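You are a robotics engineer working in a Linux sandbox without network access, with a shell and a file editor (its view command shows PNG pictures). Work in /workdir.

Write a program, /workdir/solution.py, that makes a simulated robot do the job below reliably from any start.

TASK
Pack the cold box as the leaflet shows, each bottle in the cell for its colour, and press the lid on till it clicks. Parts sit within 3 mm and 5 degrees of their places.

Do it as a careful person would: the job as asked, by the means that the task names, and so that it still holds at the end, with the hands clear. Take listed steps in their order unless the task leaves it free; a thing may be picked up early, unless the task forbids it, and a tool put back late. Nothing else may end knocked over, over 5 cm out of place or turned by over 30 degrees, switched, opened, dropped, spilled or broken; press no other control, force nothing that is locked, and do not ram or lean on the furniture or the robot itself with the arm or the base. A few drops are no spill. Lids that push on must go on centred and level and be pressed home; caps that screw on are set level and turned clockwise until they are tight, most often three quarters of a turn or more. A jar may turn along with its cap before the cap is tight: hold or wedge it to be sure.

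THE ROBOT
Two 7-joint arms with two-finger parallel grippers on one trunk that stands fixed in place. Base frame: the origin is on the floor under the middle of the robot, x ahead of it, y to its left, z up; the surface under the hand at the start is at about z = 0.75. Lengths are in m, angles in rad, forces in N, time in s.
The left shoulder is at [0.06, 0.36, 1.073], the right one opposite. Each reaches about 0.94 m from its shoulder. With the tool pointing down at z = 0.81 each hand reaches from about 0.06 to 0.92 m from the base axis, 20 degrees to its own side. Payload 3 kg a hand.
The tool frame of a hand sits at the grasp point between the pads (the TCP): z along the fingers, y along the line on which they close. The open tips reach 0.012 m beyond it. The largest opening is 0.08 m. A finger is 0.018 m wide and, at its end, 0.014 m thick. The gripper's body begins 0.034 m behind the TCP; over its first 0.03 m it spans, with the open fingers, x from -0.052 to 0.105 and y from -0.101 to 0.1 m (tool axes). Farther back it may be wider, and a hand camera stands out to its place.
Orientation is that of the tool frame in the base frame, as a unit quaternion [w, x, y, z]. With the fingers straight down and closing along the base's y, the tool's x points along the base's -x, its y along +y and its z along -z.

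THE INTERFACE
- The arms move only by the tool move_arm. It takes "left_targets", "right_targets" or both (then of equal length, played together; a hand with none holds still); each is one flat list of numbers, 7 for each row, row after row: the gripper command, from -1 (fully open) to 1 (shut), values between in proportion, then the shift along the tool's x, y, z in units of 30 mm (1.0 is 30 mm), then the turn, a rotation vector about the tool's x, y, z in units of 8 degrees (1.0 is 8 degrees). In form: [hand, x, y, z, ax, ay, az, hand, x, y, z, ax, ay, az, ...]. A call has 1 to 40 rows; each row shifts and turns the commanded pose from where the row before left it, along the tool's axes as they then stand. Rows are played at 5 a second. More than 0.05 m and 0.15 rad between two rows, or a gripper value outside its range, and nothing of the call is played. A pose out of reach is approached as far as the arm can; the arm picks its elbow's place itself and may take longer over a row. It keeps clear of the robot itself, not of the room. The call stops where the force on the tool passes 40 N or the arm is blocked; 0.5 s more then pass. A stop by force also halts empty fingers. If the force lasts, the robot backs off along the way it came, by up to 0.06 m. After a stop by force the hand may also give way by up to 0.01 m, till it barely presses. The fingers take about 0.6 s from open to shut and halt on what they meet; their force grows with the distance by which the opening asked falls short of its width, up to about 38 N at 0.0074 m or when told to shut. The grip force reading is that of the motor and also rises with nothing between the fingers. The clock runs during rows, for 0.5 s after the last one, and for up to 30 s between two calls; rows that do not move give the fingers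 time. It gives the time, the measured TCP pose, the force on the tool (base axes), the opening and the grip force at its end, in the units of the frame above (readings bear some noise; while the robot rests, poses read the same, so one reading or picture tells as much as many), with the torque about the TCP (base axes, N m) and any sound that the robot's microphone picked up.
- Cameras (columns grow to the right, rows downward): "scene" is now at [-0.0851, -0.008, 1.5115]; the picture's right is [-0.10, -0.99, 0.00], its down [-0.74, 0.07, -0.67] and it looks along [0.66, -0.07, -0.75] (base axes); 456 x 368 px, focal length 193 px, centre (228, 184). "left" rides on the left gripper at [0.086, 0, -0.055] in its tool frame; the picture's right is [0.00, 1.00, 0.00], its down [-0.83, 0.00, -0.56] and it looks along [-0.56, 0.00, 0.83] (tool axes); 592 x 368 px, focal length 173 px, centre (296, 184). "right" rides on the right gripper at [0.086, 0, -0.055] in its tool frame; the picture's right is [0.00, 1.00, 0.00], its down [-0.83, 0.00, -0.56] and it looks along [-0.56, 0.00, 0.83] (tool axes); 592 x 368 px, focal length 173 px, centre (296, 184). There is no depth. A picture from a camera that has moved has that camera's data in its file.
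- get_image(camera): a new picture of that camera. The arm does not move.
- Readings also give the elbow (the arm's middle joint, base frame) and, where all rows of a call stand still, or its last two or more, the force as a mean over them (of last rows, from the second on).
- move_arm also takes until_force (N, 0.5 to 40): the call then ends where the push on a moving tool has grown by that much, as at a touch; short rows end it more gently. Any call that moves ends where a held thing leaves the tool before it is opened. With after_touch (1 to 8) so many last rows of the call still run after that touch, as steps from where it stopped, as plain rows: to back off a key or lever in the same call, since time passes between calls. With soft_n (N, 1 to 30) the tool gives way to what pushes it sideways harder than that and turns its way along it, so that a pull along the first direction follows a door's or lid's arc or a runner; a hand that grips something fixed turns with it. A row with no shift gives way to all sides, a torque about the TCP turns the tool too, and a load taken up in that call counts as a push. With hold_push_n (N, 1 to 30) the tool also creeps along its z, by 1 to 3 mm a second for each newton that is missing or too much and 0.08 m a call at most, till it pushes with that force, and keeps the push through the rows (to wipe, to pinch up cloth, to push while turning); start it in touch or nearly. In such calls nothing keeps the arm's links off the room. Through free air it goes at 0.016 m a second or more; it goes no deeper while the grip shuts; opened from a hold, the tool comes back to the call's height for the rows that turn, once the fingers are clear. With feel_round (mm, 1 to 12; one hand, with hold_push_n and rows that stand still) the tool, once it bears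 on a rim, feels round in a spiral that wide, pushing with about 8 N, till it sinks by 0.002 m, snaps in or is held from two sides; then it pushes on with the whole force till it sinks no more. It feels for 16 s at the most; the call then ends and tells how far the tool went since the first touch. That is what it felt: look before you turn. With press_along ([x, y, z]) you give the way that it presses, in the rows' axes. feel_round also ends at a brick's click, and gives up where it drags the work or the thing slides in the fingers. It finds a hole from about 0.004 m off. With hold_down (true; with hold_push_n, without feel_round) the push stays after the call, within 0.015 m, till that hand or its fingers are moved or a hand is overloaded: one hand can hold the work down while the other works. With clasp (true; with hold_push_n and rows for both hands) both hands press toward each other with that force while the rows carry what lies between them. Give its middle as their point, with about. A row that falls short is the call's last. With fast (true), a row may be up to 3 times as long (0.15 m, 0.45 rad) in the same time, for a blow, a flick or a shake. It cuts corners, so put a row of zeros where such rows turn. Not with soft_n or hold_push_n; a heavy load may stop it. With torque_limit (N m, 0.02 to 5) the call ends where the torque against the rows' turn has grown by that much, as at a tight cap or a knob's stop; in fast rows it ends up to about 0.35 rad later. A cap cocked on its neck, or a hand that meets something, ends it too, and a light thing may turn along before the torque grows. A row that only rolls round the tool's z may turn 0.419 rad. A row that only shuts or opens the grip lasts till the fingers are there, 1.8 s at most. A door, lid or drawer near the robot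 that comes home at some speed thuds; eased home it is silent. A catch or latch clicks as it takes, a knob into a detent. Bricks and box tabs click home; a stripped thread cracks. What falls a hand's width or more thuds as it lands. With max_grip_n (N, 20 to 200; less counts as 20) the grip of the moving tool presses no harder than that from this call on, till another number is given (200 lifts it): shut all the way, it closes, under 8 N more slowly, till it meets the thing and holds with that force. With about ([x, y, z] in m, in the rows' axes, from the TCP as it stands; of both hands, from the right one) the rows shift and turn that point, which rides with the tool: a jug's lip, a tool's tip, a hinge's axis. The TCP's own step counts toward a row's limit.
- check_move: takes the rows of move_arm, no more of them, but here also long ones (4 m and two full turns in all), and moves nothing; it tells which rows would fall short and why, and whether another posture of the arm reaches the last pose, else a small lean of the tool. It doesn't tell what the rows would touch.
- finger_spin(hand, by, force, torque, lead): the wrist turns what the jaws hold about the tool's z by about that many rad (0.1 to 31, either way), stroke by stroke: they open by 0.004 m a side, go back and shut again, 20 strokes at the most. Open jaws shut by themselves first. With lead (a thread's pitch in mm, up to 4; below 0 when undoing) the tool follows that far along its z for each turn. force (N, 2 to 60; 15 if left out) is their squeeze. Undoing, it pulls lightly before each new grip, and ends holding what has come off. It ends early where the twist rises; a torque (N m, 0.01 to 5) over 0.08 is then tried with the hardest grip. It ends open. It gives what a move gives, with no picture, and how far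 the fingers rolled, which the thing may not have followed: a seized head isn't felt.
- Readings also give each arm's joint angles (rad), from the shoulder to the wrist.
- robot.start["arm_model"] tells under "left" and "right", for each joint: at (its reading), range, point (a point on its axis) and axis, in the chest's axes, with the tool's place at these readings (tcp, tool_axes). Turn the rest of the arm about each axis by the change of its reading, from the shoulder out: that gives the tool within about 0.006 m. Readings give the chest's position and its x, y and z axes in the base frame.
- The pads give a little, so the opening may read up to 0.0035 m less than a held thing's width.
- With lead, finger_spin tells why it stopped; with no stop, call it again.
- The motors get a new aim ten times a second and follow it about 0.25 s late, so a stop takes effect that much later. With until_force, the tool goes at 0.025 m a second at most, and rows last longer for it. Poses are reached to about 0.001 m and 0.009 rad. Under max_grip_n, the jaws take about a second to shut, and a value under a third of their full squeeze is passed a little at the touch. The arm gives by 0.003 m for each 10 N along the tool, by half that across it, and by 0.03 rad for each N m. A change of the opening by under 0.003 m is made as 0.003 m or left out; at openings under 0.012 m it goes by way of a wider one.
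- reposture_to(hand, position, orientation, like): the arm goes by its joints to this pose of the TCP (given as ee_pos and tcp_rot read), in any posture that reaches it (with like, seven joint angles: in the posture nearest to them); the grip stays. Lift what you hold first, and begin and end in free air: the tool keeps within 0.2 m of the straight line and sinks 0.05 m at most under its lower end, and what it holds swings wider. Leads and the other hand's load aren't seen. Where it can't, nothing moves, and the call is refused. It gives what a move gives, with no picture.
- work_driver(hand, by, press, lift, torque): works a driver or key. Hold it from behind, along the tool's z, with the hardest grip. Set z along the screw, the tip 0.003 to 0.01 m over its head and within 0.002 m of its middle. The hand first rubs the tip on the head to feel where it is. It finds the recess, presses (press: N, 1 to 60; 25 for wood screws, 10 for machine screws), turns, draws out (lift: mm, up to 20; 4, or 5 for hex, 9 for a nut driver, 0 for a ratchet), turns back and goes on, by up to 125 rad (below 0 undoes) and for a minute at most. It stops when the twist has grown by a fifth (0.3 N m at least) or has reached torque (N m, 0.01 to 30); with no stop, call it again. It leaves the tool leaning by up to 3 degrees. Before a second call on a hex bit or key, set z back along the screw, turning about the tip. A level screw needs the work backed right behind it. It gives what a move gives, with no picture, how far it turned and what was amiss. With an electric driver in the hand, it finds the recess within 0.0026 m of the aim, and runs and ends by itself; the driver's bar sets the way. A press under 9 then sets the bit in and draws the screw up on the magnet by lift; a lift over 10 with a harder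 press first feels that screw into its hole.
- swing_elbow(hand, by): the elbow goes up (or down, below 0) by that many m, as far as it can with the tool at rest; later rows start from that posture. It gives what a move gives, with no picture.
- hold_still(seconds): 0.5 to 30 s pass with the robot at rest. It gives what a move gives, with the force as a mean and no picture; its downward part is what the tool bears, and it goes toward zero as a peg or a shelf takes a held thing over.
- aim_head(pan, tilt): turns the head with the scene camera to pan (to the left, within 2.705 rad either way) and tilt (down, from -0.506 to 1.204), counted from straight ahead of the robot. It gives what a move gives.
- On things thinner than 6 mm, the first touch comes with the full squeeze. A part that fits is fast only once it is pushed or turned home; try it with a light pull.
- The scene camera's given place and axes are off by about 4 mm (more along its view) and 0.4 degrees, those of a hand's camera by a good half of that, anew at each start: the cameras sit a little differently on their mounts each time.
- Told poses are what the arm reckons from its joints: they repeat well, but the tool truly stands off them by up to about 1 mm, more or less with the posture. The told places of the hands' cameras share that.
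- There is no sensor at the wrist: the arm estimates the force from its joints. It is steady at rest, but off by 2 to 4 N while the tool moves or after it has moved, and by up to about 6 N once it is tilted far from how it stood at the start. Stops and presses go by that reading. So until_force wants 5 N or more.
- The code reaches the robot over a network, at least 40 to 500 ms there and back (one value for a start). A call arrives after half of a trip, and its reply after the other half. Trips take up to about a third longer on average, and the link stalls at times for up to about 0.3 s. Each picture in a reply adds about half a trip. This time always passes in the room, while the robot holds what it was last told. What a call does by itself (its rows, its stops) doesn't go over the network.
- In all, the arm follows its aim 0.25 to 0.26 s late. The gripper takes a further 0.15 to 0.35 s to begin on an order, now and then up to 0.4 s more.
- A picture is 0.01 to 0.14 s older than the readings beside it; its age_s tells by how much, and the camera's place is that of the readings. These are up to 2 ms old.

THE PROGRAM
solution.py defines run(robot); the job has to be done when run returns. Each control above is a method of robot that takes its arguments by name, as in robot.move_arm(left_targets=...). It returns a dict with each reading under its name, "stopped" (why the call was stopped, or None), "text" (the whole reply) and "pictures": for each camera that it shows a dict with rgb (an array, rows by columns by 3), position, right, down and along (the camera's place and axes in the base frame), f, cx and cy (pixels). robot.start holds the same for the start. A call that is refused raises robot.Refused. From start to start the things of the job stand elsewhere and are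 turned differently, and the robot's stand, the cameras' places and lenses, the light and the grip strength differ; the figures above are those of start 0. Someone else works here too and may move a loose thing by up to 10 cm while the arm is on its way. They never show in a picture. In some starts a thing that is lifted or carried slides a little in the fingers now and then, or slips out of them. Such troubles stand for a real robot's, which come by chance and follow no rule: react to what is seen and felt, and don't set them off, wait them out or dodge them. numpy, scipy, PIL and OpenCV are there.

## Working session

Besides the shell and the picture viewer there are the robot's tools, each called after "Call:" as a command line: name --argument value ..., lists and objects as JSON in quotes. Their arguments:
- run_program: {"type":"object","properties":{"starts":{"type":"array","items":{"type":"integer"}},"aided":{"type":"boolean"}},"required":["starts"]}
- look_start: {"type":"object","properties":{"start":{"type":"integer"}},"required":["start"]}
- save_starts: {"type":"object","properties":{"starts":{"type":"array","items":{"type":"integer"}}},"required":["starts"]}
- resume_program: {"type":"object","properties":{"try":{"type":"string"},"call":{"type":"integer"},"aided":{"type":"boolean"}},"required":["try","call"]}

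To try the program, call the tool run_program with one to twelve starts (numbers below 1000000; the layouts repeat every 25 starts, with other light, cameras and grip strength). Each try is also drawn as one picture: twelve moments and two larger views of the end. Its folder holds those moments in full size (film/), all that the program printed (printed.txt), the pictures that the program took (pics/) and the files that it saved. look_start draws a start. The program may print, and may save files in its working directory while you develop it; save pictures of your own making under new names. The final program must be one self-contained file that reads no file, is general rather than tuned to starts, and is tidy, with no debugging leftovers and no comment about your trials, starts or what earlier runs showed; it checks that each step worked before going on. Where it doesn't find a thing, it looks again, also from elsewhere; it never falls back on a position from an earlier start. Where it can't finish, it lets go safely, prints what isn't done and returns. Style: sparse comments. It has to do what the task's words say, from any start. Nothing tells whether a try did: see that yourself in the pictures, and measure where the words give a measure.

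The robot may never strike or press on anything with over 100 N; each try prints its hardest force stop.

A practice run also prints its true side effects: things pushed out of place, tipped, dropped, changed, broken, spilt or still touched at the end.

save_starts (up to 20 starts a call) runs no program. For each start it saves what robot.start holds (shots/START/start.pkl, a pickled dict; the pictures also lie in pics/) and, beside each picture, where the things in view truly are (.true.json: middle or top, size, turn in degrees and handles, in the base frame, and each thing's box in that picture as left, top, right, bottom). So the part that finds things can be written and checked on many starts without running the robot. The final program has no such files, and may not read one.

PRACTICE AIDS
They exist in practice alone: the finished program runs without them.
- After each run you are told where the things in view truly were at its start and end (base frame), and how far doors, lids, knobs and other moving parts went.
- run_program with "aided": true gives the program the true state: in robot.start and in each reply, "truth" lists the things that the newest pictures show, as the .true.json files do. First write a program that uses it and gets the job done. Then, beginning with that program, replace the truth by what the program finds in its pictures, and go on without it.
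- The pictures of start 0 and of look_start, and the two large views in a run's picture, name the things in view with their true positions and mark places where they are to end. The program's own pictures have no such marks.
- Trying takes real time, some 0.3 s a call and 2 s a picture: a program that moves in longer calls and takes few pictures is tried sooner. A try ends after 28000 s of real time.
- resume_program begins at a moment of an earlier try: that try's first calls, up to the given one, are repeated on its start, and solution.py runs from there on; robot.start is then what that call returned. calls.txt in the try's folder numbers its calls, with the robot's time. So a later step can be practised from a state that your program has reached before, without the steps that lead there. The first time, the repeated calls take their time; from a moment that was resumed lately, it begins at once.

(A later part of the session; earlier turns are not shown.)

```bash
cd /workdir/dev; cut -c1-170 ../runs/04[56]_start89/log.txt | grep -v -E 'KEY|steady|gauge' | head -50
```

```text
  0.0 #0 v-1 start [-20.1 13.4 14.0 30.4 10.9 -5.7 4.7] [359.2 -366.2 825.9]
464.0 #1 v-1 hop [-24.4 10.8 25.7 29.8 20.3 -5.0 3.9] [-24.0 11.1 25.6 29.7 19.7 -5.3 4.4] [369.4 -403.2 1042] 48.8 None
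473.3 #2 v-1 hop [-7.8 -10.3 13.9 29.7 19.2 -5.0 3.1] [-8.6 -12.5 13.8 28.6 23.3 -3.3 -1.3] [370.7 -428.6 1144] 85.5 None
477.4 #3 v-1 hop [-9.5 -15.6 9.9 29.6 4.1 7.7 2.3] [-8.3 -14.1 8.6 29.7 0.8 7.1 4.7] [366.7 -470.1 1153] 59.4 None
478.8 #4 v-1 hop [-9.7 -11.3 6.0 28.0 3.3 9.4 1.6] [-9.4 -11.1 5.7 28.0 2.9 9.3 1.8] [369.1 -505.4 1142] 29.8 None
480.2 #5 v-1 hop [-7.9 -7.6 2.4 26.7 1.8 10.4 0.8] [-7.6 -7.5 2.2 26.7 1.6 10.4 0.9] [372.1 -539.9 1113] 10 None
481.5 #6 v-1 hop [-6.0 -5.2 -0.0 25.8 0.0 10.8 -0.0] [-5.9 -5.2 -0.1 25.8 -0.1 10.8 0.1] [374.2 -574.9 1073] nan None
481.5 #6 v-1 STRAIGHTENED right [-5.9 -5.2 -0.1 25.8 -0.1 10.8 0.1]
  0.0 #0 v-1 start [-12.0 5.9 13.5 21.2 28.4 -5.7 -22.9] [515.7 -306.8 958.2]
502.2 #1 v-1 hop [-11.2 -3.1 14.1 22.9 26.7 -5.0 -20.4] [-10.7 -2.5 13.9 23.1 25.4 -5.2 -19.2] [500.1 -336.0 1037] 39.5 None
503.7 #2 v-1 hop [-9.4 -5.8 12.7 24.4 23.4 -5.0 -17.8] [-9.4 -5.9 12.7 24.3 23.6 -5.0 -18.1] [483.8 -366.0 1112] 59.5 None
505.1 #3 v-1 hop [-8.1 -7.2 11.6 26.3 20.2 -3.9 -15.3] [-8.2 -7.3 11.6 26.2 20.5 -3.8 -15.5] [468.5 -395.7 1143] 67.6 None
506.7 #4 v-1 hop [-7.0 -9.3 9.1 28.5 16.7 -0.0 -12.7] [-7.0 -9.3 9.2 28.5 16.8 -0.1 -12.8] [453.0 -426.5 1152] 64.7 None
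508.3 #5 v-1 hop [-7.1 -10.3 6.0 29.1 12.7 4.3 -10.2] [-7.3 -10.4 6.2 29.1 13.0 4.4 -10.3] [437.0 -455.6 1152] 53.4 None
509.7 #6 v-1 hop [-7.7 -9.4 3.5 28.2 9.0 7.7 -7.6] [-8.1 -9.5 3.8 28.2 9.3 7.9 -7.9] [421.3 -484.9 1143] 39.3 None
511.1 #7 v-1 hop [-7.6 -7.8 2.1 27.1 5.8 9.5 -5.1] [-7.6 -7.8 2.0 27.1 5.8 9.5 -5.1] [405.3 -515.2 1125] 25.8 None
512.4 #8 v-1 hop [-7.0 -6.3 1.0 26.2 2.9 10.5 -2.5] [-7.2 -6.3 1.2 26.2 3.0 10.5 -2.7] [389.5 -544.7 1101] 12.9 None
513.7 #9 v-1 hop [-6.0 -5.2 0.0 25.8 -0.0 10.8 0.0] [-5.9 -5.2 -0.1 25.8 -0.1 10.8 0.0] [373.8 -575.0 1073] nan None
513.7 #9 v-1 STRAIGHTENED right [-5.9 -5.2 -0.1 25.8 -0.1 10.8 0.0]
```

```bash
cd /workdir/dev; ls; cat build.sh; wc -l p*.py; cat p6_bench.py
```

```text
base0.py
build.sh
devhead.py
e1.py
e10.py
e11.py
e12.py
e13.py
e2.py
e3.py
e4.py
e5.py
e6.py
e7.py
e8.py
e9.py
ed.py
lab.py
lg.sh
m1.py
m2.py
meas.py
mont.py
mv.py
p1_geo.py
p2_arm.py
p3_see.py
p4_move.py
p5_find.py
p6_bench.py
p7_hand.py
p8_job.py
res.py
slip.py
t0.py
t1.py
t10.py
t11.py
t12.py
t13.py
t14.py
t15.py
t16.py
t17.py
t18.py
t19.py
t2.py
t20.py
t21.py
t22.py
t23.py
t24.py
t25.py
t26.py
t27.py
t28.py
t3.py
t4.py
t5.py
t6.py
t7.py
t8.py
t9.py
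util.py
x.py
#!/bin/bash
# build.sh [extra files]: development build; build.sh final: tidy build
cd /workdir/dev
if [ "$1" = final ]; then cat p[0-9]_*.py | grep -v '#DEV$' | sed -e :a -e '/^\n*$/{$d;N;ba' -e '}' > ../solution.py; else cat p[0-9]_*.py devhead.py "$@" > ../solution.py; fi
python -m py_compile ../solution.py && rm -rf ../__pycache__; wc -l ../solution.py
   351 p1_geo.py
   232 p2_arm.py
   275 p3_see.py
   260 p4_move.py
   308 p5_find.py
   231 p6_bench.py
   310 p7_hand.py
   210 p8_job.py
  2177 total
# ---------------------------------------------------------------- the workplace

# Places on the board to look at: x, y, distance, heading and slant.
BOTTLE_SIGHTS = [(0.2, -0.06, 0.3, 1.1, 0.3), (0.3, 0, 0.38, 1.57, 0.6), (0.42, -0.05, 0.3, 2.4, 0.35),
                 (0.3, 0.07, 0.28, 1.57, 0.1)]
FURTHER_SIGHTS = [[(0.5, 0, 0.3, 1.57, 0.2), (0.35, -0.15, 0.28, 2.6, 0.1), (0.1, -0.1, 0.3, 2.6, 0.3)],
                  [(-0.1, -0.1, 0.32, 1.57, 0.3), (-0.3, -0.05, 0.32, 2.6, 0.4), (-0.25, 0, 0.35, 1.57, 0.6)]]
LID_SIGHTS = [[(-0.31, -0.06, 0.3, 1.7, 0.45), (-0.31, -0.06, 0.28, 2.8, 0.45)],
              [(-0.25, -0.06, 0.4, 2.2, 0.7), (-0.25, -0.06, 0.4, 1.4, 0.4)],
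              [(0.3, -0.05, 0.4, 1.57, 0.4), (0.2, -0.05, 0.4, 2.4, 0.4)]]


class Bench:
    """What the robot knows of the things in front of it, and how it moves and looks among them."""

    def __init__(self, robot):
        self.robot = robot
        self.arms = [Arm(robot, side) for side in ('left', 'right')]
        self.head = Camera('scene')
        self.things = []
        self.box = self.board = self.backdrop = self.leaflet = None

    def others(self, *left_out):
        return [t for t in self.things if t not in left_out]

    def place_of(self, x, y, z=0.0, yaw=0.0):
        return self.board.at @ flat(x, y, z, yaw)

    def nearest_arm(self, point):
        return min(self.arms, key=lambda arm: abs(np.linalg.norm((point - arm.shoulder)[:2]) - 0.5))

    def route(self, arm, goal):
        points = hand_points(arm.width)
        if arm.load:
            points = np.vstack([points, carry(arm.hold, arm.load.shape.hull)])
        return find_route(arm, arm.aim, goal, points, self.others(arm.load))

    def follow(self, arm, stops, again=True):
        """Travels along a route, with the other arm out of the way. If the joints stray, it starts afresh."""
        for other in self.arms:
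            if other is not arm and not other.parked:
                self.park(other)
        arm.parked, start, goal = False, arm.aim, stops[-1]
        stopped = arm.move(*stops)
        if not stopped and arm.short_of(goal, 0.004):
            stopped = arm.move(goal)
        dev_joints(arm)  #DEV
        if not stopped and (arm.short_of(goal) or arm.is_flipped()):
            stopped = OUT_OF_REACH
        if stopped == OUT_OF_REACH:
            if arm.is_contorted():
                arm.retrace([start, *stops])
                dev('RETRACED', arm.joints * 10)  #DEV
                if again:
                    self.park(arm)
                    return self.travel(arm, goal, again=False)
            arm.shunned.append(goal)
        if stopped:
            raise Trouble(f'the {arm.side} hand did not get through ({stopped})')

    def travel(self, arm, goal, again=True):
        stops = self.route(arm, goal)
        if stops is None:
            arm.shunned.append(goal)
            raise Trouble(f'no free way for the {arm.side} hand')
        self.follow(arm, stops, again)

    def park(self, arm):
        for way, out in ((PARKED, 0.38), (PARKED + 0.15, 0.42), (PARKED, 0.44), (PARKED, 0.38)):
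            way *= arm.sign
            home = pose(arm.shoulder + (out * np.cos(way), out * np.sin(way), 0), tool_axes(way))
            stops = self.route(arm, home)
            if stops and not arm.move(*stops):
                arm.parked = True
                if arm.is_contorted():
                    arm.straighten()
                return
            arm.move(shifted(arm.aim, 0.03 * unit(home[:3, 3] - arm.aim[:3, 3]) + 0.02 * UP), until_force=10)
        raise Trouble(f'the {arm.side} hand does not get out of the way')

    def snap(self, arm):
        view = View(self.robot.get_image(camera=arm.side)['pictures'][arm.side], arm.camera, arm.opening)
        dev_keep(view)  #DEV
        return view

    def look(self, arm, point, distance, heading, slant):
        """A list with a view of the point, or an empty one where the arm has no way to look there."""
        if arm.is_contorted():
            self.park(arm)
        points, tried = hand_points(arm.width), 0
        for T in viewpoints(arm, point, distance, heading, slant):
            if clearance([T], points, self.things) > 0.035 and arm_clearance(arm, [T], self.things) > 0.035:
                stops, tried = self.route(arm, T), tried + 1
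                if stops:
                    self.follow(arm, stops)
                    return [self.snap(arm)]
                if tried > 6:
                    break
        return []

    def look_round(self, sights, arm=None):
        """Views of places on the board, each given as x, y, distance, heading and slant."""
        views = []
        for x, y, distance, heading, slant in sights:
            point = self.place_of(x, y, 0.04)[:3, 3]
            arm = arm or self.nearest_arm(point)
            self.get_ready(arm)
            views += self.look(arm, point, distance, yaw_of(self.board.at) + heading, slant)
        return views

    def start_views(self):
        pictures = self.robot.start['pictures']
        return [View(pictures['scene'], self.head)] + [View(pictures[a.side], a.camera, a.opening) for a in self.arms]

    def locate_board(self):
        views = self.start_views()
        for pan in (0.0, 0.5, -0.5, 1.0, None):
            (score, guess), *_ = find_board(views, TABLE)
            fit = Fit(SHAPES['box'], guess, (0.012, 0.012, 0.001, 0, 0, 0.025), views)
            dev('board', score, fit.match)  #DEV
            if score > 1.2:
                self.box, self.board, self.backdrop = (Thing(k, fit.at) for k in ('box', 'board', 'backdrop'))
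                self.things = [self.box, self.board, self.backdrop]
                return
            if pan is not None:
                for arm in self.arms:
                    if not arm.parked:
                        self.park(arm)
                self.robot.aim_head(pan=pan, tilt=0.75)
                views.append(View(self.robot.get_image(camera='scene')['pictures']['scene'], self.head))
        raise Trouble('the box is not in sight')

    def get_ready(self, arm):
        """Calibrates the arm's camera on the box, unless that is done. Returns the views that it took."""
        views = []
        middle = self.box.middle()
        for sights in (((-0.8, 0.24, 0.5), (0, 0.34, 0.5), (0.8, 0.24, 0.5)), ((0.4, 0.3, 0.3), (-0.4, 0.3, 0.7))):
            if arm.camera.known:
                break
            for aside, distance, slant in sights:
                views += self.look(arm, middle, distance, arm.bearing(middle) + aside, slant)
            if len(views) > 1:
                fit = calibrate(self.box, views, self.others(self.box))
                arm.camera.known = fit.match > 0.6
                if arm.camera.known:
                    self.box.at = fit.at
        if not arm.camera.known:
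            raise Trouble(f'the {arm.side} camera does not make out the box')
        return views

    def survey(self):
        """Finds everything, and returns the leaflet's cells for the bottles."""
        self.locate_board()
        unseen = Thing('leaflet', self.place_of(0.35, 0.18))
        self.things.append(unseen)
        arm = self.nearest_arm(self.place_of(0.3, 0)[:3, 3])
        views = self.get_ready(arm)
        self.board.at = self.backdrop.at = self.box.at
        self.things += [Thing(kind, self.place_of(x, y, 0, yaw)) for kind, x, y, yaw in HOLDERS]
        views += self.look_round(BOTTLE_SIGHTS, arm)
        self.things.remove(unseen)
        cells = self.study_leaflet(arm, views)
        self.seek_bottles([colour for *_, colour in cells], views)
        self.seek_lid()
        return cells

    def study_leaflet(self, arm, views):
        for distance, aside in ((0.2, 0), (0.17, 0.3), (0.25, -0.3)):
            fit = find_leaflet(self.board, views, self.others(self.leaflet))
            self.leaflet = self.leaflet or Thing('leaflet', fit.at)
            self.leaflet.at, self.things = fit.at, self.others(self.leaflet) + [self.leaflet]
            steps = carry(fit.at @ SLANT, (0, -0.02, 0))
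            for view in self.look(arm, steps, distance, yaw_of(fit.at) + np.pi / 2 + aside, 0.85):
                views.append(view)
                self.leaflet.at = Fit(self.leaflet.shape, fit.at, (0.004, 0.004, 0.003, 0.02, 0.003, 0.02), views[-4:],
                                      self.others(self.leaflet)).at
                cells = read_leaflet(self.leaflet, view)
                if cells:
                    return cells
        raise Trouble('the leaflet cannot be read')

    def loose(self, name):
        return [t for t in self.things if name in (t.name, t.kind) and not t.packed]

    def seek_bottles(self, wanted, views):
        """Finds the loose bottles, looking from more places while one of the wanted colours is missing."""
        views = list(views)
        for sights in ([], *FURTHER_SIGHTS):
            views += self.look_round(sights)
            self.things = self.others(*self.loose('bottle'))
            self.things += find_bottles(self.board, views, self.things, wanted)
            missing = list(wanted)
            for bottle in self.loose('bottle'):
                missing.remove(bottle.colour)
            if all([self.pick_out(Thing('bottle', None, colour), views) for colour in missing]):
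                return

    def pick_out(self, thing, views):
        """Adds a missing thing to those that are known, if the views show it."""
        fit = find_fallen(thing, self.board, views, self.things)
        if fit: dev('fallen', thing.name, fit.match, fit.count, carry(inv(self.board.at) @ fit.at, thing.shape.middle) * 1e3, (inv(self.board.at) @ fit.at)[:3, 2]); dev_pack(self, thing.kind.split()[-1])  #DEV
        if fit is None or fit.match < 0.7 or fit.count < 60:
            return False
        thing.at = fit.at
        self.things.append(thing)
        return True

    def seek_fallen(self, kind, count, views):
        """Finds the loose ice packs or the logger, looking from more places while one is missing."""
        views = list(views)
        for sights in ([], BOTTLE_SIGHTS, *FURTHER_SIGHTS):
            views += self.look_round(sights)
            for part in self.loose(kind):
                fit = Fit(part.shape, part.at, (0.002, 0.002, 0.001, 0.02, 0.02, 0.02), views, self.others(part))
                dev('still', kind, fit.match, fit.count)  #DEV
                if fit.count > 40 and fit.match < 0.7:
                    self.things.remove(part)
            if all([self.pick_out(Thing(kind, None), views) for _ in range(count - len(self.loose(kind)))]):
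                return

    def seek_lid(self):
        for sights in LID_SIGHTS:
            views = self.look_round(sights)
            self.things = self.others(*self.loose('lid'))
            fit = find_lid(self.board, views, self.things)
            if fit and fit.match > 0.6:
                dev('lid', fit.match, carry(inv(self.board.at), fit.at[:3, 3]) * 1e3, np.degrees(yaw_of(inv(self.board.at) @ fit.at)))  #DEV
                self.things.append(Thing('lid', fit.at))
                return
```

```bash
cd /workdir/dev; cat p4_move.py
```

```text
# ---------------------------------------------------------------- getting about

SIGHT = np.arccos(EYE[2, 2])


def clearance(poses, points, things):
    return gap(np.vstack([carry(T, points) for T in poses]), things)


def arm_clearance(arm, poses, things):
    """How far the forearm and wrist stay from the things; -1 where a pose is out of reach."""
    q, cost = arm.solve(poses)
    if not np.isfinite(cost).all():
        return -1
    middles, radii = arm.links(q)
    return gap(middles, things + [arm.keep_out], radii)


def find_route(arm, start, goal, points, things):
    """Stops that lead the hand, given as points with its load, to the goal: above loose things where it can."""
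    ends = [(T[:3, 3], arm_clearance(arm, [T], things)) for T in (start, goal)]
    marginal = [place for place, room in ends if room == -1]
    end_rooms = [(T, clearance([T], points, things) - 0.001) for T in (start, goal)]
    arm_room = min([0.02] + [room - 0.003 for _, room in ends if room > -1])

    def room_due(T):
        """Close by an end, and straight over it, the hand may be as near to things as it is there."""
        return min(0.02, *(room + max(0, np.abs(T - end)[:2].max() - 0.01) / 3 for end, room in end_rooms))

    def lifted(T, level):
        return raised(T, max(0, TABLE + level - carry(T, points)[:, 2].min()))

    def eased(T, by):
        out = (T[:3, 3] - arm.shoulder) * (1, 1, 0)
        return shifted(T, unit(out) * np.clip(0.48 - np.linalg.norm(out), -by, by))

    routes = [(-1 if np.allclose(start[:2], goal[:2], atol=0.02) else 6, [goal])]
    for by, level in itertools.product((0, 0.08, 0.2), (0.075, 0.115, 0.15, 0.2, 0.27, 0.34)):
        a, b = lifted(start, level), lifted(goal, level)
        a2, b2, cost = eased(a, by), eased(b, by), 5 * by + (3 * level if level > 0.1 else 3)
        routes.append((cost, [a, a2, b2, b, goal]))
        routes.append((cost + 0.5, [a, a2, pose(a2[:3, 3], b[:3, :3]), b2, b, goal]))
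        routes.append((cost + 0.6, [a, a2, pose(b2[:3, 3], a[:3, :3]), b2, b, goal]))
        if by:
            routes += [(cost + 1, [a, a2, b2, goal]), (cost + 1.1, [a2, b2, b, goal]), (cost + 2, [a2, b2, goal])]
    best = (np.inf, None)
    for cost, route in sorted(routes, key=lambda r: r[0]):
        if cost >= best[0]:
            break
        stops = [b for a, b in zip([start] + route, route) if not np.allclose(a, b, atol=1e-3)] or [goal]
        poses = [T for a, b in zip([start] + stops, stops) for T in arm.between(a, b, 0.02)]
        inner = [T for T in poses[::-2] if all(np.linalg.norm(T[:3, 3] - place) > 0.04 for place in marginal)]
        spare = arm_clearance(arm, inner, things) if inner else arm_room
        if spare >= min(arm_room, 0.004):
            rooms = gaps(np.vstack([carry(T, points) for T in poses]), things).reshape(len(poses), -1).min(1)
            due = np.array([room_due(T) for T in poses])
            cost += 200 * max(0, *(due - rooms)) + 100 * max(0, arm_room - spare)
            if (rooms >= np.minimum(due, 0.006)).all() and cost < best[0]:
                best = (cost, stops)
    return best[1]


def viewpoints(arm, target, distance, heading, slant):
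    """Tool poses whose camera sees the target about so, the best first. Slant is counted from above."""
    poses, costs = [], []
    for aside, steeper, farther, under in itertools.product(
            (0, 0.3, -0.3, 0.6, -0.6, 1.0, -1.0, 1.5, -1.5), (0, 0.2, -0.2, -0.45), (1, 1.2, 1.5), (0, 0.2, 0.4)):
        angle = slant - steeper
        sight = turn([0, 0, heading + aside]) @ (np.sin(angle), 0, -np.cos(angle))
        pitch = angle - SIGHT + under
        axes = tool_axes(heading + aside, pitch)
        poses.append(pose(target - distance * farther * sight - axes @ EYE[:3, 3], axes))
        costs.append((aside / 0.6) ** 2 + (steeper / 0.3) ** 2 + ((farther - 1) / 0.25) ** 2 + (pitch / 0.5) ** 2
                     + (under / 0.6) ** 2)
    costs = np.array(costs) + arm.solve(poses)[1]
    return [poses[k] for k in np.argsort(costs) if np.isfinite(costs[k])]


# ---------------------------------------------------------------- choosing grips

class Grips:
    """How a kind of part may be taken: its width there, and the TCP's offsets and heights with their costs.

    Settling is how far it shifts and pitches in the closing fingers. Taken at a skew, it swings into line with them.
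    Where the fingers come from the side, they may stay back a little.
    """

    def __init__(self, width, offsets, heights, leans, spins=2, drops=(0,), gape=0.007, give=0.004, settling=(0, 0),
                 skews=(0,), backs=()):
        self.width, self.drops, self.gape, self.settling = width, drops, gape, settling
        self.least, self.skews = max(width - give, 0.4 * width), np.radians(skews)
        self.spins = [flat(0, 0, 0, 2 * np.pi * k / spins) for k in range(spins)]
        self.styles = [(pose((side * x, 0, z), tool_axes(0, np.radians(way * lean))) @ pose((0, 0, -back)),
                        x_cost + z_cost + min((lean / 35) ** 2, lean / 30) + (back / 0.007) ** 2)
                       for x, x_cost in offsets for side in ((1, -1) if x else (1,)) for z, z_cost in heights
                       for lean in leans for way in ((1, -1) if lean else (1,))
                       for back in ((0, *backs) if lean > 30 else (0,))]

    def holds(self, opening):
        return self.least < opening < self.width + 0.003


GRIPS = {
    'long divider': Grips(0.003, [(0, 0), (0.045, 1.5)], [(0.052, 0), (0.055, 0.3), (0.058, 1.0)],
                          (0, 8, 16, 24), drops=(0.028,)),
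    'short divider': Grips(0.003, [(0, 0), (0.018, 0.8), (0.027, 1.2)], [(0.052, 0), (0.055, 0.3), (0.058, 1.0)],
                           (0, 10, 20, 30), drops=(0.019,)),
    'ice pack': Grips(0.020, [(0, 0), (0.018, 0.4), (0.03, 1.0)], [(0.0795, 0), (0.082, 0.2)],
                      (0, 10, 20, 30, 40), drops=(0, 0.003, 0.006), settling=(0.0012, 0.025)),
    'logger': Grips(0.0146, [(0, 0), (0.003, 0.1)], [(0.082, 0), (0.085, 0.2)], (0, 12, 24, 36, 50, 63, 76, 90), 24,
                    drops=(0, 0.004, 0.008), settling=(0.0005, 0.008), backs=(0.004, 0.007, 0.01)),
    'bottle': Grips(0.0294, [(0, 0)], [(0.0865, 0)], (0, 12, 24, 36, 45, 54, 63, 72, 81, 90), 24,
                    drops=(0, 0.004), gape=0.009, settling=(0.0015, 0.03), backs=(0.004, 0.007)),
    'lid': Grips(0.0252, [(0, 0), (0.015, 0.3), (0.028, 1.0)], [(0.0655, 0), (0.068, 0.2)], (0, 10, 20, 30, 40, 48),
                 gape=0.018, give=0.015, settling=(0.001, 0.012), skews=(0, 18, -18, 34, -34)),
}
BY_THE_BODY = Grips(0.0424, [(0, 0)], [(0.05, 0), (0.04, 0.1), (0.03, 0.4)], (45, 54, 63, 72, 81, 90), 24,
                    gape=0.007, settling=(0.002, 0.04), backs=(0.004, 0.008))
LET_GO = 0.0035
HOVER = 0.055


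class Plan:
    """One carry: the arm, the tool's pose on the part, the part's spin at the pick, and where it is to go."""

    def __init__(self, thing, arm, grips, style, spin, target, drop, cost):
        self.thing, self.arm, self.grips, self.style, self.spin = thing, arm, grips, style, spin
        self.target, self.drop, self.cost = target, drop, cost
        self.hold = None

    def grasp(self):
        return self.thing.at @ self.spin @ self.style

    def face(self, grasp):
        """Keeps the hand's heading as in this grasp, after a round thing was measured anew."""
        if isinstance(self.thing.shape, Round):
            self.spin = flat(0, 0, 0, yaw_of(inv(self.thing.at) @ grasp @ inv(self.style)))


def plan_carry(thing, targets, arms, things, limit=np.inf, grips=None):
    """The easiest way to take the thing to one of the targets, given as (pose, cost); or None."""
    grips = grips or GRIPS[thing.kind]
    others = [t for t in things if t is not thing]
    wide, narrow = hand_points(grips.width + 2 * grips.gape), hand_points(grips.width + 2 * LET_GO)
    styles = np.array([s for s, _ in grips.styles])
    spins = np.array(grips.spins)
    places = np.array([T @ spin for T, _ in targets for spin in spins])
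    place_costs = np.repeat([c for _, c in targets], len(spins))

    def easiest(arm, poses, costs, points, among, least, drops, rise):
        best = (np.inf, None, 0)
        for k in np.argsort(costs):
            if costs[k] >= best[0]:
                break
            for drop in drops:
                T = raised(poses[k], drop)
                room = clearance([T], points, among)
                if room > least:
                    room = min(room, clearance([raised(T, h) for h in (0.012, 0.03, 0.06)], points, among))
                cost = costs[k] + 70 * (drop - drops[0]) + 100 * max(0, 0.006 - room)
                if room > least and cost < best[0]:
                    room = arm_clearance(arm, [T, raised(T, rise)], among)
                    cost += 100 * max(0, 0.015 - room) + (arm_clearance(arm, [raised(T, 0.1)], []) < 0)
                    if room > -0.008 and cost < best[0]:
                        best = (cost, k, drop)
        return best

    def swings_freely(spin):
        return gap(carry(thing.at @ spin, thing.shape.hull), [t for t in others if t.kind != 'board']) > 0.006

    turns = np.array([[spin @ pose(style[:3, 3]) @ flat(0, 0, 0, skew) @ pose(-style[:3, 3])
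                       for skew in grips.skews for spin in spins] for style in styles])
    skews = np.repeat(np.abs(grips.skews), len(spins))
    picks, puts = thing.at @ turns @ styles[:, None], places[None] @ styles[:, None]
    options = []
    for arm in arms:
        pick_costs = arm.effort(picks) + 4 * skews
        usable = np.isfinite(pick_costs).any(1)
        put_costs = np.full(puts.shape[:2], np.inf)
        put_costs[usable] = arm.effort(puts[usable]) + place_costs
        options += [(cost + pick_costs[i].min() + put_costs[i].min(), i, arm, pick_costs[i], put_costs[i])
                    for i, (_, cost) in enumerate(grips.styles)]
    plan = None
    for bound, i, arm, pick_costs, put_costs in sorted(options, key=lambda o: o[0]):
        if bound >= limit:
            break
        pick_costs[[k for k in np.flatnonzero(skews) if pick_costs[k] < limit and not swings_freely(turns[i, k])]] = np.inf
        pick_cost, j, _ = easiest(arm, picks[i], pick_costs, wide, things, 0.002, (0,), HOVER)
        if j is not None:
            put_cost, k, drop = easiest(arm, puts[i], put_costs, narrow, others, 0.0012, grips.drops, 0.085)
            cost = grips.styles[i][1] + pick_cost + put_cost
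            if cost < limit:
                plan, limit = Plan(thing, arm, grips, styles[i], turns[i, j], places[k], drop, cost), cost
    return plan


EDGES = [pose(SHAPES['ice pack'].middle, turn([0, k * np.pi / 2, 0]) @ turn([0, 0, m * np.pi]))
         for k in range(4) for m in range(2)]


def half_across(edge):
    return np.abs(edge[:3, 2]) @ np.ptp(SHAPES['ice pack'].hull, axis=0) / 2


class Scoop:
    """A way to take a fallen ice pack by an edge: pinched at an angle, it swings into line as it is lifted.

    The edge is a frame at the pack's middle, with z pointing out through that edge and y out of the upper face.
    """

    grips = GRIPS['ice pack']

    def __init__(self, thing, edge, offset, pitch, heading, attack, depth):
        reach, pinch = half_across(edge) - 0.005, (0.015 + depth * np.sin(attack)) / np.cos(attack) + 0.005
        corner, rolled = edge @ pose((offset, -0.005, reach)), 0.005 * attack
        in_line = edge @ pose((offset, 0, reach), tool_axes(heading, pitch)) @ pose((0, 0, depth - 0.012))
        self.bite = corner @ pose(axes=turn([-attack, 0, 0])) @ pose((0, pinch / 2 - 0.01, 0)) @ inv(corner) @ in_line
        self.style, self.depth = shifted(in_line, rolled * edge[:3, 2]), max(0.001, depth - rolled)
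        self.thing, self.attack, self.width = thing, attack, min(WIDE, pinch + (0.006 if attack else 0.012))
        self.cost = (attack / 0.9) ** 2 + 0.01 / self.depth + (offset / 0.035) ** 2 + (pitch / 0.8) ** 2
        self.arm = self.target = self.hold = None

    def grasp(self):
        return self.thing.at @ self.bite

    def approach(self):
        return [self.grasp() @ pose((0, 0, -back)) for back in np.linspace(0.045, 0, 12)]

    def is_free(self, things, others):
        points, way = hand_points(self.width), self.approach()[::-2]
        return (clearance(way[:1], points, others) > 0.0015 and clearance(way, points, things) > 0.001
                and clearance([raised(way[0], h) for h in (0.02, 0.05, 0.08)], points, others) > 0.0015)


def plan_scoop(pack, holders, arms, things):
    """The easiest scoop that stands the pack in one of the holders, upright or else on its side; or None."""
    others = [t for t in things if t is not pack]
    places = np.array([T @ pose(half_across(top) * UP) @ inv(top) for T in holders for top in EDGES]).reshape(-1, 4, 4)
    place_costs = np.where(np.abs(places[:, 2, 0]) < 0.5, 0, 3 if abs(pack.at[2, 0]) < 0.9 else np.inf)
    edges = [edge for edge in EDGES if (pack.at @ edge)[2, 1] > -0.3 and (pack.at @ edge)[2, 2] > -0.5]
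    scoops = []
    for grip in itertools.product(edges, np.linspace(-0.03, 0.03, 5), np.radians((0, 25, -25, 48, -48)), (0, np.pi)):
        for attack in np.radians((0, 15, 30, 45, 57, 68)):
            tried = (Scoop(pack, *grip, attack, depth) for depth in (0.02, 0.016, 0.012, 0.009, 0.007))
            scoops += itertools.islice((s for s in tried if s.is_free(things, others)), 1)
    options = []
    for arm in arms if scoops else []:
        for scoop, cost in zip(scoops, arm.effort(np.array([s.grasp() for s in scoops]))):
            options.append((scoop.cost + cost, scoop, arm))
    best, limit = None, np.inf
    for cost, scoop, arm in sorted(options, key=lambda o: o[0]):
        if cost < limit and arm_clearance(arm, scoop.approach()[::5] + [raised(scoop.grasp(), 0.08)], others) > 0:
            puts = places @ scoop.style
            lever = np.linalg.norm((puts[:, :3, 3] - places[:, :3] @ (*pack.shape.middle, 1))[:, :2], axis=1)
            for total, place, put in zip(cost + place_costs + arm.effort(puts) + 0.3 * lever / scoop.depth, places, puts):
                if (total < limit and clearance([put], hand_points(0.034), others) > 0.004
                        and arm_clearance(arm, [put, raised(put, 0.05)], others) > 0):
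                    best, limit, scoop.arm, scoop.target = scoop, total, arm, place
    return best
```

```bash
cd /workdir/dev; cat p2_arm.py
```

```text
# ---------------------------------------------------------------- arms

EYE = pose((0.086, 0, -0.055), np.array([[0, 1, 0], [-0.8268, 0, -0.5624], [-0.5624, 0, 0.8268]]).T)
WIDE = 0.08
PARKED = 0.6
OUT_OF_REACH = 'out of reach'
ROW_UNITS = np.repeat([0.03, np.radians(8)], 3)
SCATTER = np.diag(np.repeat([0.001, 0.005], 3) ** 2)
PALM = np.vstack([skin(-0.021, 0.021, -0.101, 0.101, -0.050, -0.0345, 0.011),
                  skin(-0.032, 0.032, -0.104, 0.104, -0.125, -0.058, 0.023),
                  skin(-0.052, -0.03, -0.017, 0.017, -0.085, -0.041, 0.012),
                  skin(0.068, 0.105, -0.018, 0.018, -0.075, -0.036, 0.013),
                  skin(0.03, 0.07, -0.008, 0.008, -0.095, -0.062, 0.02)])
FINGER = np.array([(x, y, z) for z, w, y0, y1 in ((0.012, 0.009, 0.002, 0.014), (0.003, 0.009, 0, 0.015),
                                                  (-0.007, 0.0095, 0.002, 0.016), (-0.017, 0.0105, 0.008, 0.022),
                                                  (-0.027, 0.0105, 0.012, 0.027))
                   for x in (-w, 0, w) for y in (y0, (y0 + y1) / 2, y1)])


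def hand_points(opening):
    finger = FINGER + (0, opening / 2, 0)
    return np.vstack([PALM, finger, finger * (1, -1, 1)])


def finger_solids(opening):
    w = opening / 2
    return np.array([block(-0.0105, 0.0105, s * (w + y0), s * (w + y1), z0, z1) for s in (1, -1)
                     for y0, y1, z0, z1 in ((0, 0.015, -0.012, 0.012), (0.005, 0.027, -0.04, -0.008))])


class Arm:
    def __init__(self, robot, side):
        self.robot, self.side = robot, side
        self.sign = 1 if side == 'left' else -1
        start = robot.start
        model = start['arm_model'][side]
        chest = pose(start['chest position'], np.array(start['chest axes'], float).T)
        self.zero, self.range = np.array(model['at']), np.array(model['range'])
        self.points = carry(chest, model['point'])
        self.axes = unit(np.array(model['axis']) @ chest[:3, :3].T)
        self.tool = chest @ pose(model['tcp'], np.array(model['tool_axes']).T)
        self.shoulder = self.points[0]
        self.keep_out = Thing('arm', flat(*self.shoulder * (1, -1, 1), -PARKED * self.sign))
        self.shunned = []
        self.camera = Camera(side)
        self.heard = ''
        self.read(start)
        self.aim, self.doubt = self.at, SCATTER
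        self.width = WIDE
        self.load = self.grips = self.hold = self.origin = None
        self.parked = False

    def read(self, reply):
        w, x, y, z = reply[self.side + '_tcp_rot']
        self.at = pose(reply[self.side + '_ee_pos'], Rotation.from_quat([x, y, z, w]).as_matrix())
        self.joints = np.array(reply[self.side + '_joint angles'])
        self.force = np.array(reply[self.side + '_ft_force'])
        self.opening = reply[self.side + '_opening']
        self.reply = reply
        self.heard += str(reply.get('heard', ''))

    def chain(self, q):
        """Tool axes and place, joint points and joint axes for rows of joint angles."""
        R, p = np.tile(np.eye(3), (len(q), 1, 1)), np.zeros((len(q), 3))
        points, axes = [], []
        for i in range(7):
            points.append(R @ self.points[i] + p)
            axes.append(R @ self.axes[i])
            R = R @ turn((q[:, i:i + 1] - self.zero[i]) * self.axes[i])
            p = points[-1] - R @ self.points[i]
        return R @ self.tool[:3, :3], R @ self.tool[:3, 3] + p, np.stack(points, 1), np.stack(axes, 1)

    def bearing(self, position):
        d = np.asarray(position) - self.shoulder
        return np.arctan2(d[..., 1], d[..., 0])

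    def split(self, T):
        """The lean of tool poses, and their heading as the wrist gets there."""
        lean = swing_to(-T[..., :3, 2])
        centre = self.bearing(T[..., :3, 3]) + self.sign * self.range[6].mean()
        return lean, centre + wrap(yaw_of(turn(-lean) @ T[..., :3, :3] @ DOWN) - centre)

    def solve(self, poses):
        """Joint angles for tool poses with the elbow up, and how awkward each is (inf: out of reach)."""
        poses = np.array(poses)
        bearing = self.bearing(poses[:, :3, 3])
        q = np.tile([0, 0.5, 0, 1.7, 0, 0.95, 0.0], (len(poses), 1))
        q[:, 0] = -self.sign * bearing
        q[:, 6] = self.sign * (self.split(poses)[1] - bearing)
        free = [0, 1, 3, 4, 5, 6]
        for _ in range(16):
            R, p, points, axes = self.chain(q)
            miss = np.c_[poses[:, :3, 3] - p, 0.3 * turn_of(poses[:, :3, :3] @ R.transpose(0, 2, 1))]
            J = np.concatenate([np.cross(axes, p[:, None] - points), 0.3 * axes], 2)[:, free]
            step = np.linalg.solve(J @ J.transpose(0, 2, 1) + 1e-4 * np.eye(6), J @ miss[..., None])[..., 0]
            q[:, free] += step / np.maximum(1, np.abs(step).max(1, keepdims=True) / 0.4)
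            q[:, 3] = np.maximum(q[:, 3], 0.6)
        room = np.minimum(q - self.range[:, 0], self.range[:, 1] - q).min(1)
        cost = (4 * np.maximum(0, 1.1 - q[:, 3]) ** 2 + 6 * np.maximum(0, 0.5 - q[:, 5]) ** 2
                + 3 * np.maximum(0, 0.5 - room) ** 2 + 0.15 * q[:, 4] ** 2 + 0.03 * q[:, 6] ** 2
                + 4 * np.maximum(0, q[:, 3] - 2.4) * np.abs(q[:, 4]))
        for T in self.shunned:
            cost += 3 * (np.abs(poses - T)[:, :3] * (1, 1, 1, 5) < 0.35).all((1, 2))
        cost[(np.linalg.norm(miss, axis=1) > 0.0005) | (room < 0.04) | (q[:, 5] < 0.15)] = np.inf
        return q, cost

    def effort(self, poses):
        """How awkward each pose of an array is; fingers that point upward are ruled out."""
        costs = np.full(poses.shape[:-2], np.inf)
        downward = poses[..., 2, 2] < 0.05
        if downward.any():
            costs[downward] = self.solve(poses[downward])[1]
        return costs

    def links(self, q):
        """Balls that cover the forearm and the wrist, for rows of joint angles: middles and radii."""
        _, tip, points, axes = self.chain(q)
        elbow, wrist, flange = points[:, 3], points[:, 5], points[:, 6]
        balls = [(elbow + t * (wrist - elbow), 0.065) for t in (0, 0.25, 0.5, 0.75)]
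        balls += [(wrist + t * axes[:, 5], 0.055) for t in (-0.06, 0, 0.06)]
        balls += [(flange + t * unit(flange - tip), 0.05) for t in (0.035, 0.08, 0.13)]
        return np.vstack([b[0] for b in balls]), np.repeat([b[1] for b in balls], len(q))

    def is_contorted(self):
        """Whether the joints have strayed far from the posture that solve() reckons with."""
        q = self.solve([self.at])[0][0]
        planned, real = self.chain(np.array([q, self.joints]))[2][:, 3]
        return np.linalg.norm(planned - real) > 0.15 or np.abs(q - self.joints)[[2, 4]].max() > 1.3 or self.is_flipped()

    def is_flipped(self):
        """Whether the wrist is bent backward, where it soon comes to its end."""
        return self.joints[5] < 0.05

    def home(self, way=PARKED, out=0.38):
        way *= self.sign
        return pose(self.shoulder + (out * np.cos(way), out * np.sin(way), 0), tool_axes(way))

    def straighten(self):
        """Brings joints that have strayed back to the usual posture, in hops that take the tool up and home."""
        home = self.home()
        first, usual, start = self.joints, self.solve([home])[0][0], self.at[:3, 3]
        for share in np.linspace(0, 1, int(np.abs(usual - first).max() / 0.4) + 3)[1:]:
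            q = first + share * (usual - first)
            place = start + (home[:3, 3] - start) * (share, share, min(1, 4 * share)) + 0.08 * np.sin(np.pi * share) * UP
            for _ in range(20):
                q = np.clip(q, *(self.range + (0.08, -0.08)).T)
                (R,), (p,), (points,), (axes,) = self.chain(q[None])
                J = np.cross(axes, p - points)
                q = q + J @ np.linalg.solve(J.T @ J + 0.01 * np.eye(3), place - p)
            x, y, z, w = Rotation.from_matrix(R).as_quat().tolist()
            try:
                self.read(self.robot.reposture_to(hand=self.side, position=p.tolist(), orientation=[w, x, y, z],
                                                  like=q.tolist()))
                dev('hop', q * 10, self.joints * 10, self.at[:3, 3] * 1e3, np.degrees(np.arccos(-R[2, 2])), self.reply['stopped'])  #DEV
            except self.robot.Refused:
                continue
            if self.reply['stopped']:
                break
        self.aim, self.doubt = self.at, SCATTER
        dev('STRAIGHTENED', self.side, self.joints * 10)  #DEV

    def between(self, A, B, step=0.04, angle=0.13):
        """Poses from A (left out) to B, turning the way round that the wrist allows."""
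        (lean0, heading0), (lean1, heading1) = self.split(A), self.split(B)
        swept = np.linalg.norm(lean1 - lean0) + abs(heading1 - heading0)
        n = int(max(1, np.ceil(np.linalg.norm(B[:3, 3] - A[:3, 3]) / step), np.ceil(swept / angle)))
        return [pose(A[:3, 3] + t * (B[:3, 3] - A[:3, 3]),
                     turn(lean0 + t * (lean1 - lean0)) @ tool_axes(heading0 + t * (heading1 - heading0)))
                for t in np.arange(1, n + 1) / n]

    def play(self, poses, **options):
        """Leads the tool through the poses. Returns why it was stopped, or None."""
        grip = float(np.clip(1 - 2 * self.width / WIDE, -1, 1))
        for first in range(0, len(poses), 40):
            way = [self.aim, *poses[first:first + 40]]
            steps = [untwist(inv(A) @ B) / ROW_UNITS for A, B in zip(way, way[1:])]
            rows = [float(v) for step in steps for v in (grip, *step)]
            self.read(self.robot.move_arm(**{self.side + '_targets': rows}, **options))
            stopped = self.reply['stopped'] or (OUT_OF_REACH if 'out of reach' in self.reply['text'] else None)
            self.track(way, stopped or '', free=not options)
            if stopped or self.short_of(way[-1], 0.02):
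                return stopped or OUT_OF_REACH
        return None

    def track(self, way, stopped, free):
        """Keeps account of the commanded pose, about which the measured one scatters.

        An error in its axes shows as a drift over a long way, so a Kalman filter follows both.
        """
        row = re.search(r"row (\d+).*on the row's line", stopped)
        drift = np.eye(6)
        drift[:3, 3:] = np.cross(way[-1][:3, 3] - way[0][:3, 3], np.eye(3))
        self.doubt = drift @ self.doubt @ drift.T + 0.01 * SCATTER
        if row:
            A, B = way[int(row[1]) - 1:][:2]
            line = B[:3, 3] - A[:3, 3]
            share = np.clip(line @ (self.at[:3, 3] - A[:3, 3]) / (line @ line + 1e-12), 0, 1)
            self.aim = A @ twist(share * untwist(inv(A) @ B))
            self.doubt[:3, :3] += SCATTER[:3, :3]
        elif stopped or self.short_of(way[-1], 0.015):
            self.aim, self.doubt = self.at, SCATTER
        elif not free or np.allclose(way[0], way[-1]):
            self.aim = way[-1]
        else:
            dev_off(self, way[-1], untwist(inv(way[-1]) @ self.at), way[0])  #DEV
            miss = np.r_[self.at[:3, 3] - way[-1][:3, 3], turn_of(self.at[:3, :3] @ way[-1][:3, :3].T)]
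            gain = self.doubt @ np.linalg.inv(self.doubt + SCATTER)
            error, self.doubt = gain @ miss, self.doubt - gain @ self.doubt
            self.aim = pose(way[-1][:3, 3] + error[:3], turn(error[3:]) @ way[-1][:3, :3])

    def move(self, *goals, step=0.04, **options):
        poses = [self.aim]
        for goal in goals:
            poses += poses[1:][-1:] + self.between(poses[-1], goal, step)
        return self.play(poses[1:], **options)

    def feel(self, poses, firmer=0):
        """Plays the poses till the tool touches something. The force reads less surely when the tool is tilted."""
        return self.play(poses, until_force=float(11 - 5 * self.aim[2, 2] ** 2 + firmer))

    def short_of(self, T, slack=0.006):
        off = untwist(inv(T) @ self.at)
        return np.linalg.norm(off[:3]) > slack or np.linalg.norm(off[3:]) > 6 * slack

    def jaws(self, width):
        self.width = width
        self.play([self.aim] * 3)

    def rest(self):
        self.read(self.robot.hold_still(seconds=0.5))
```

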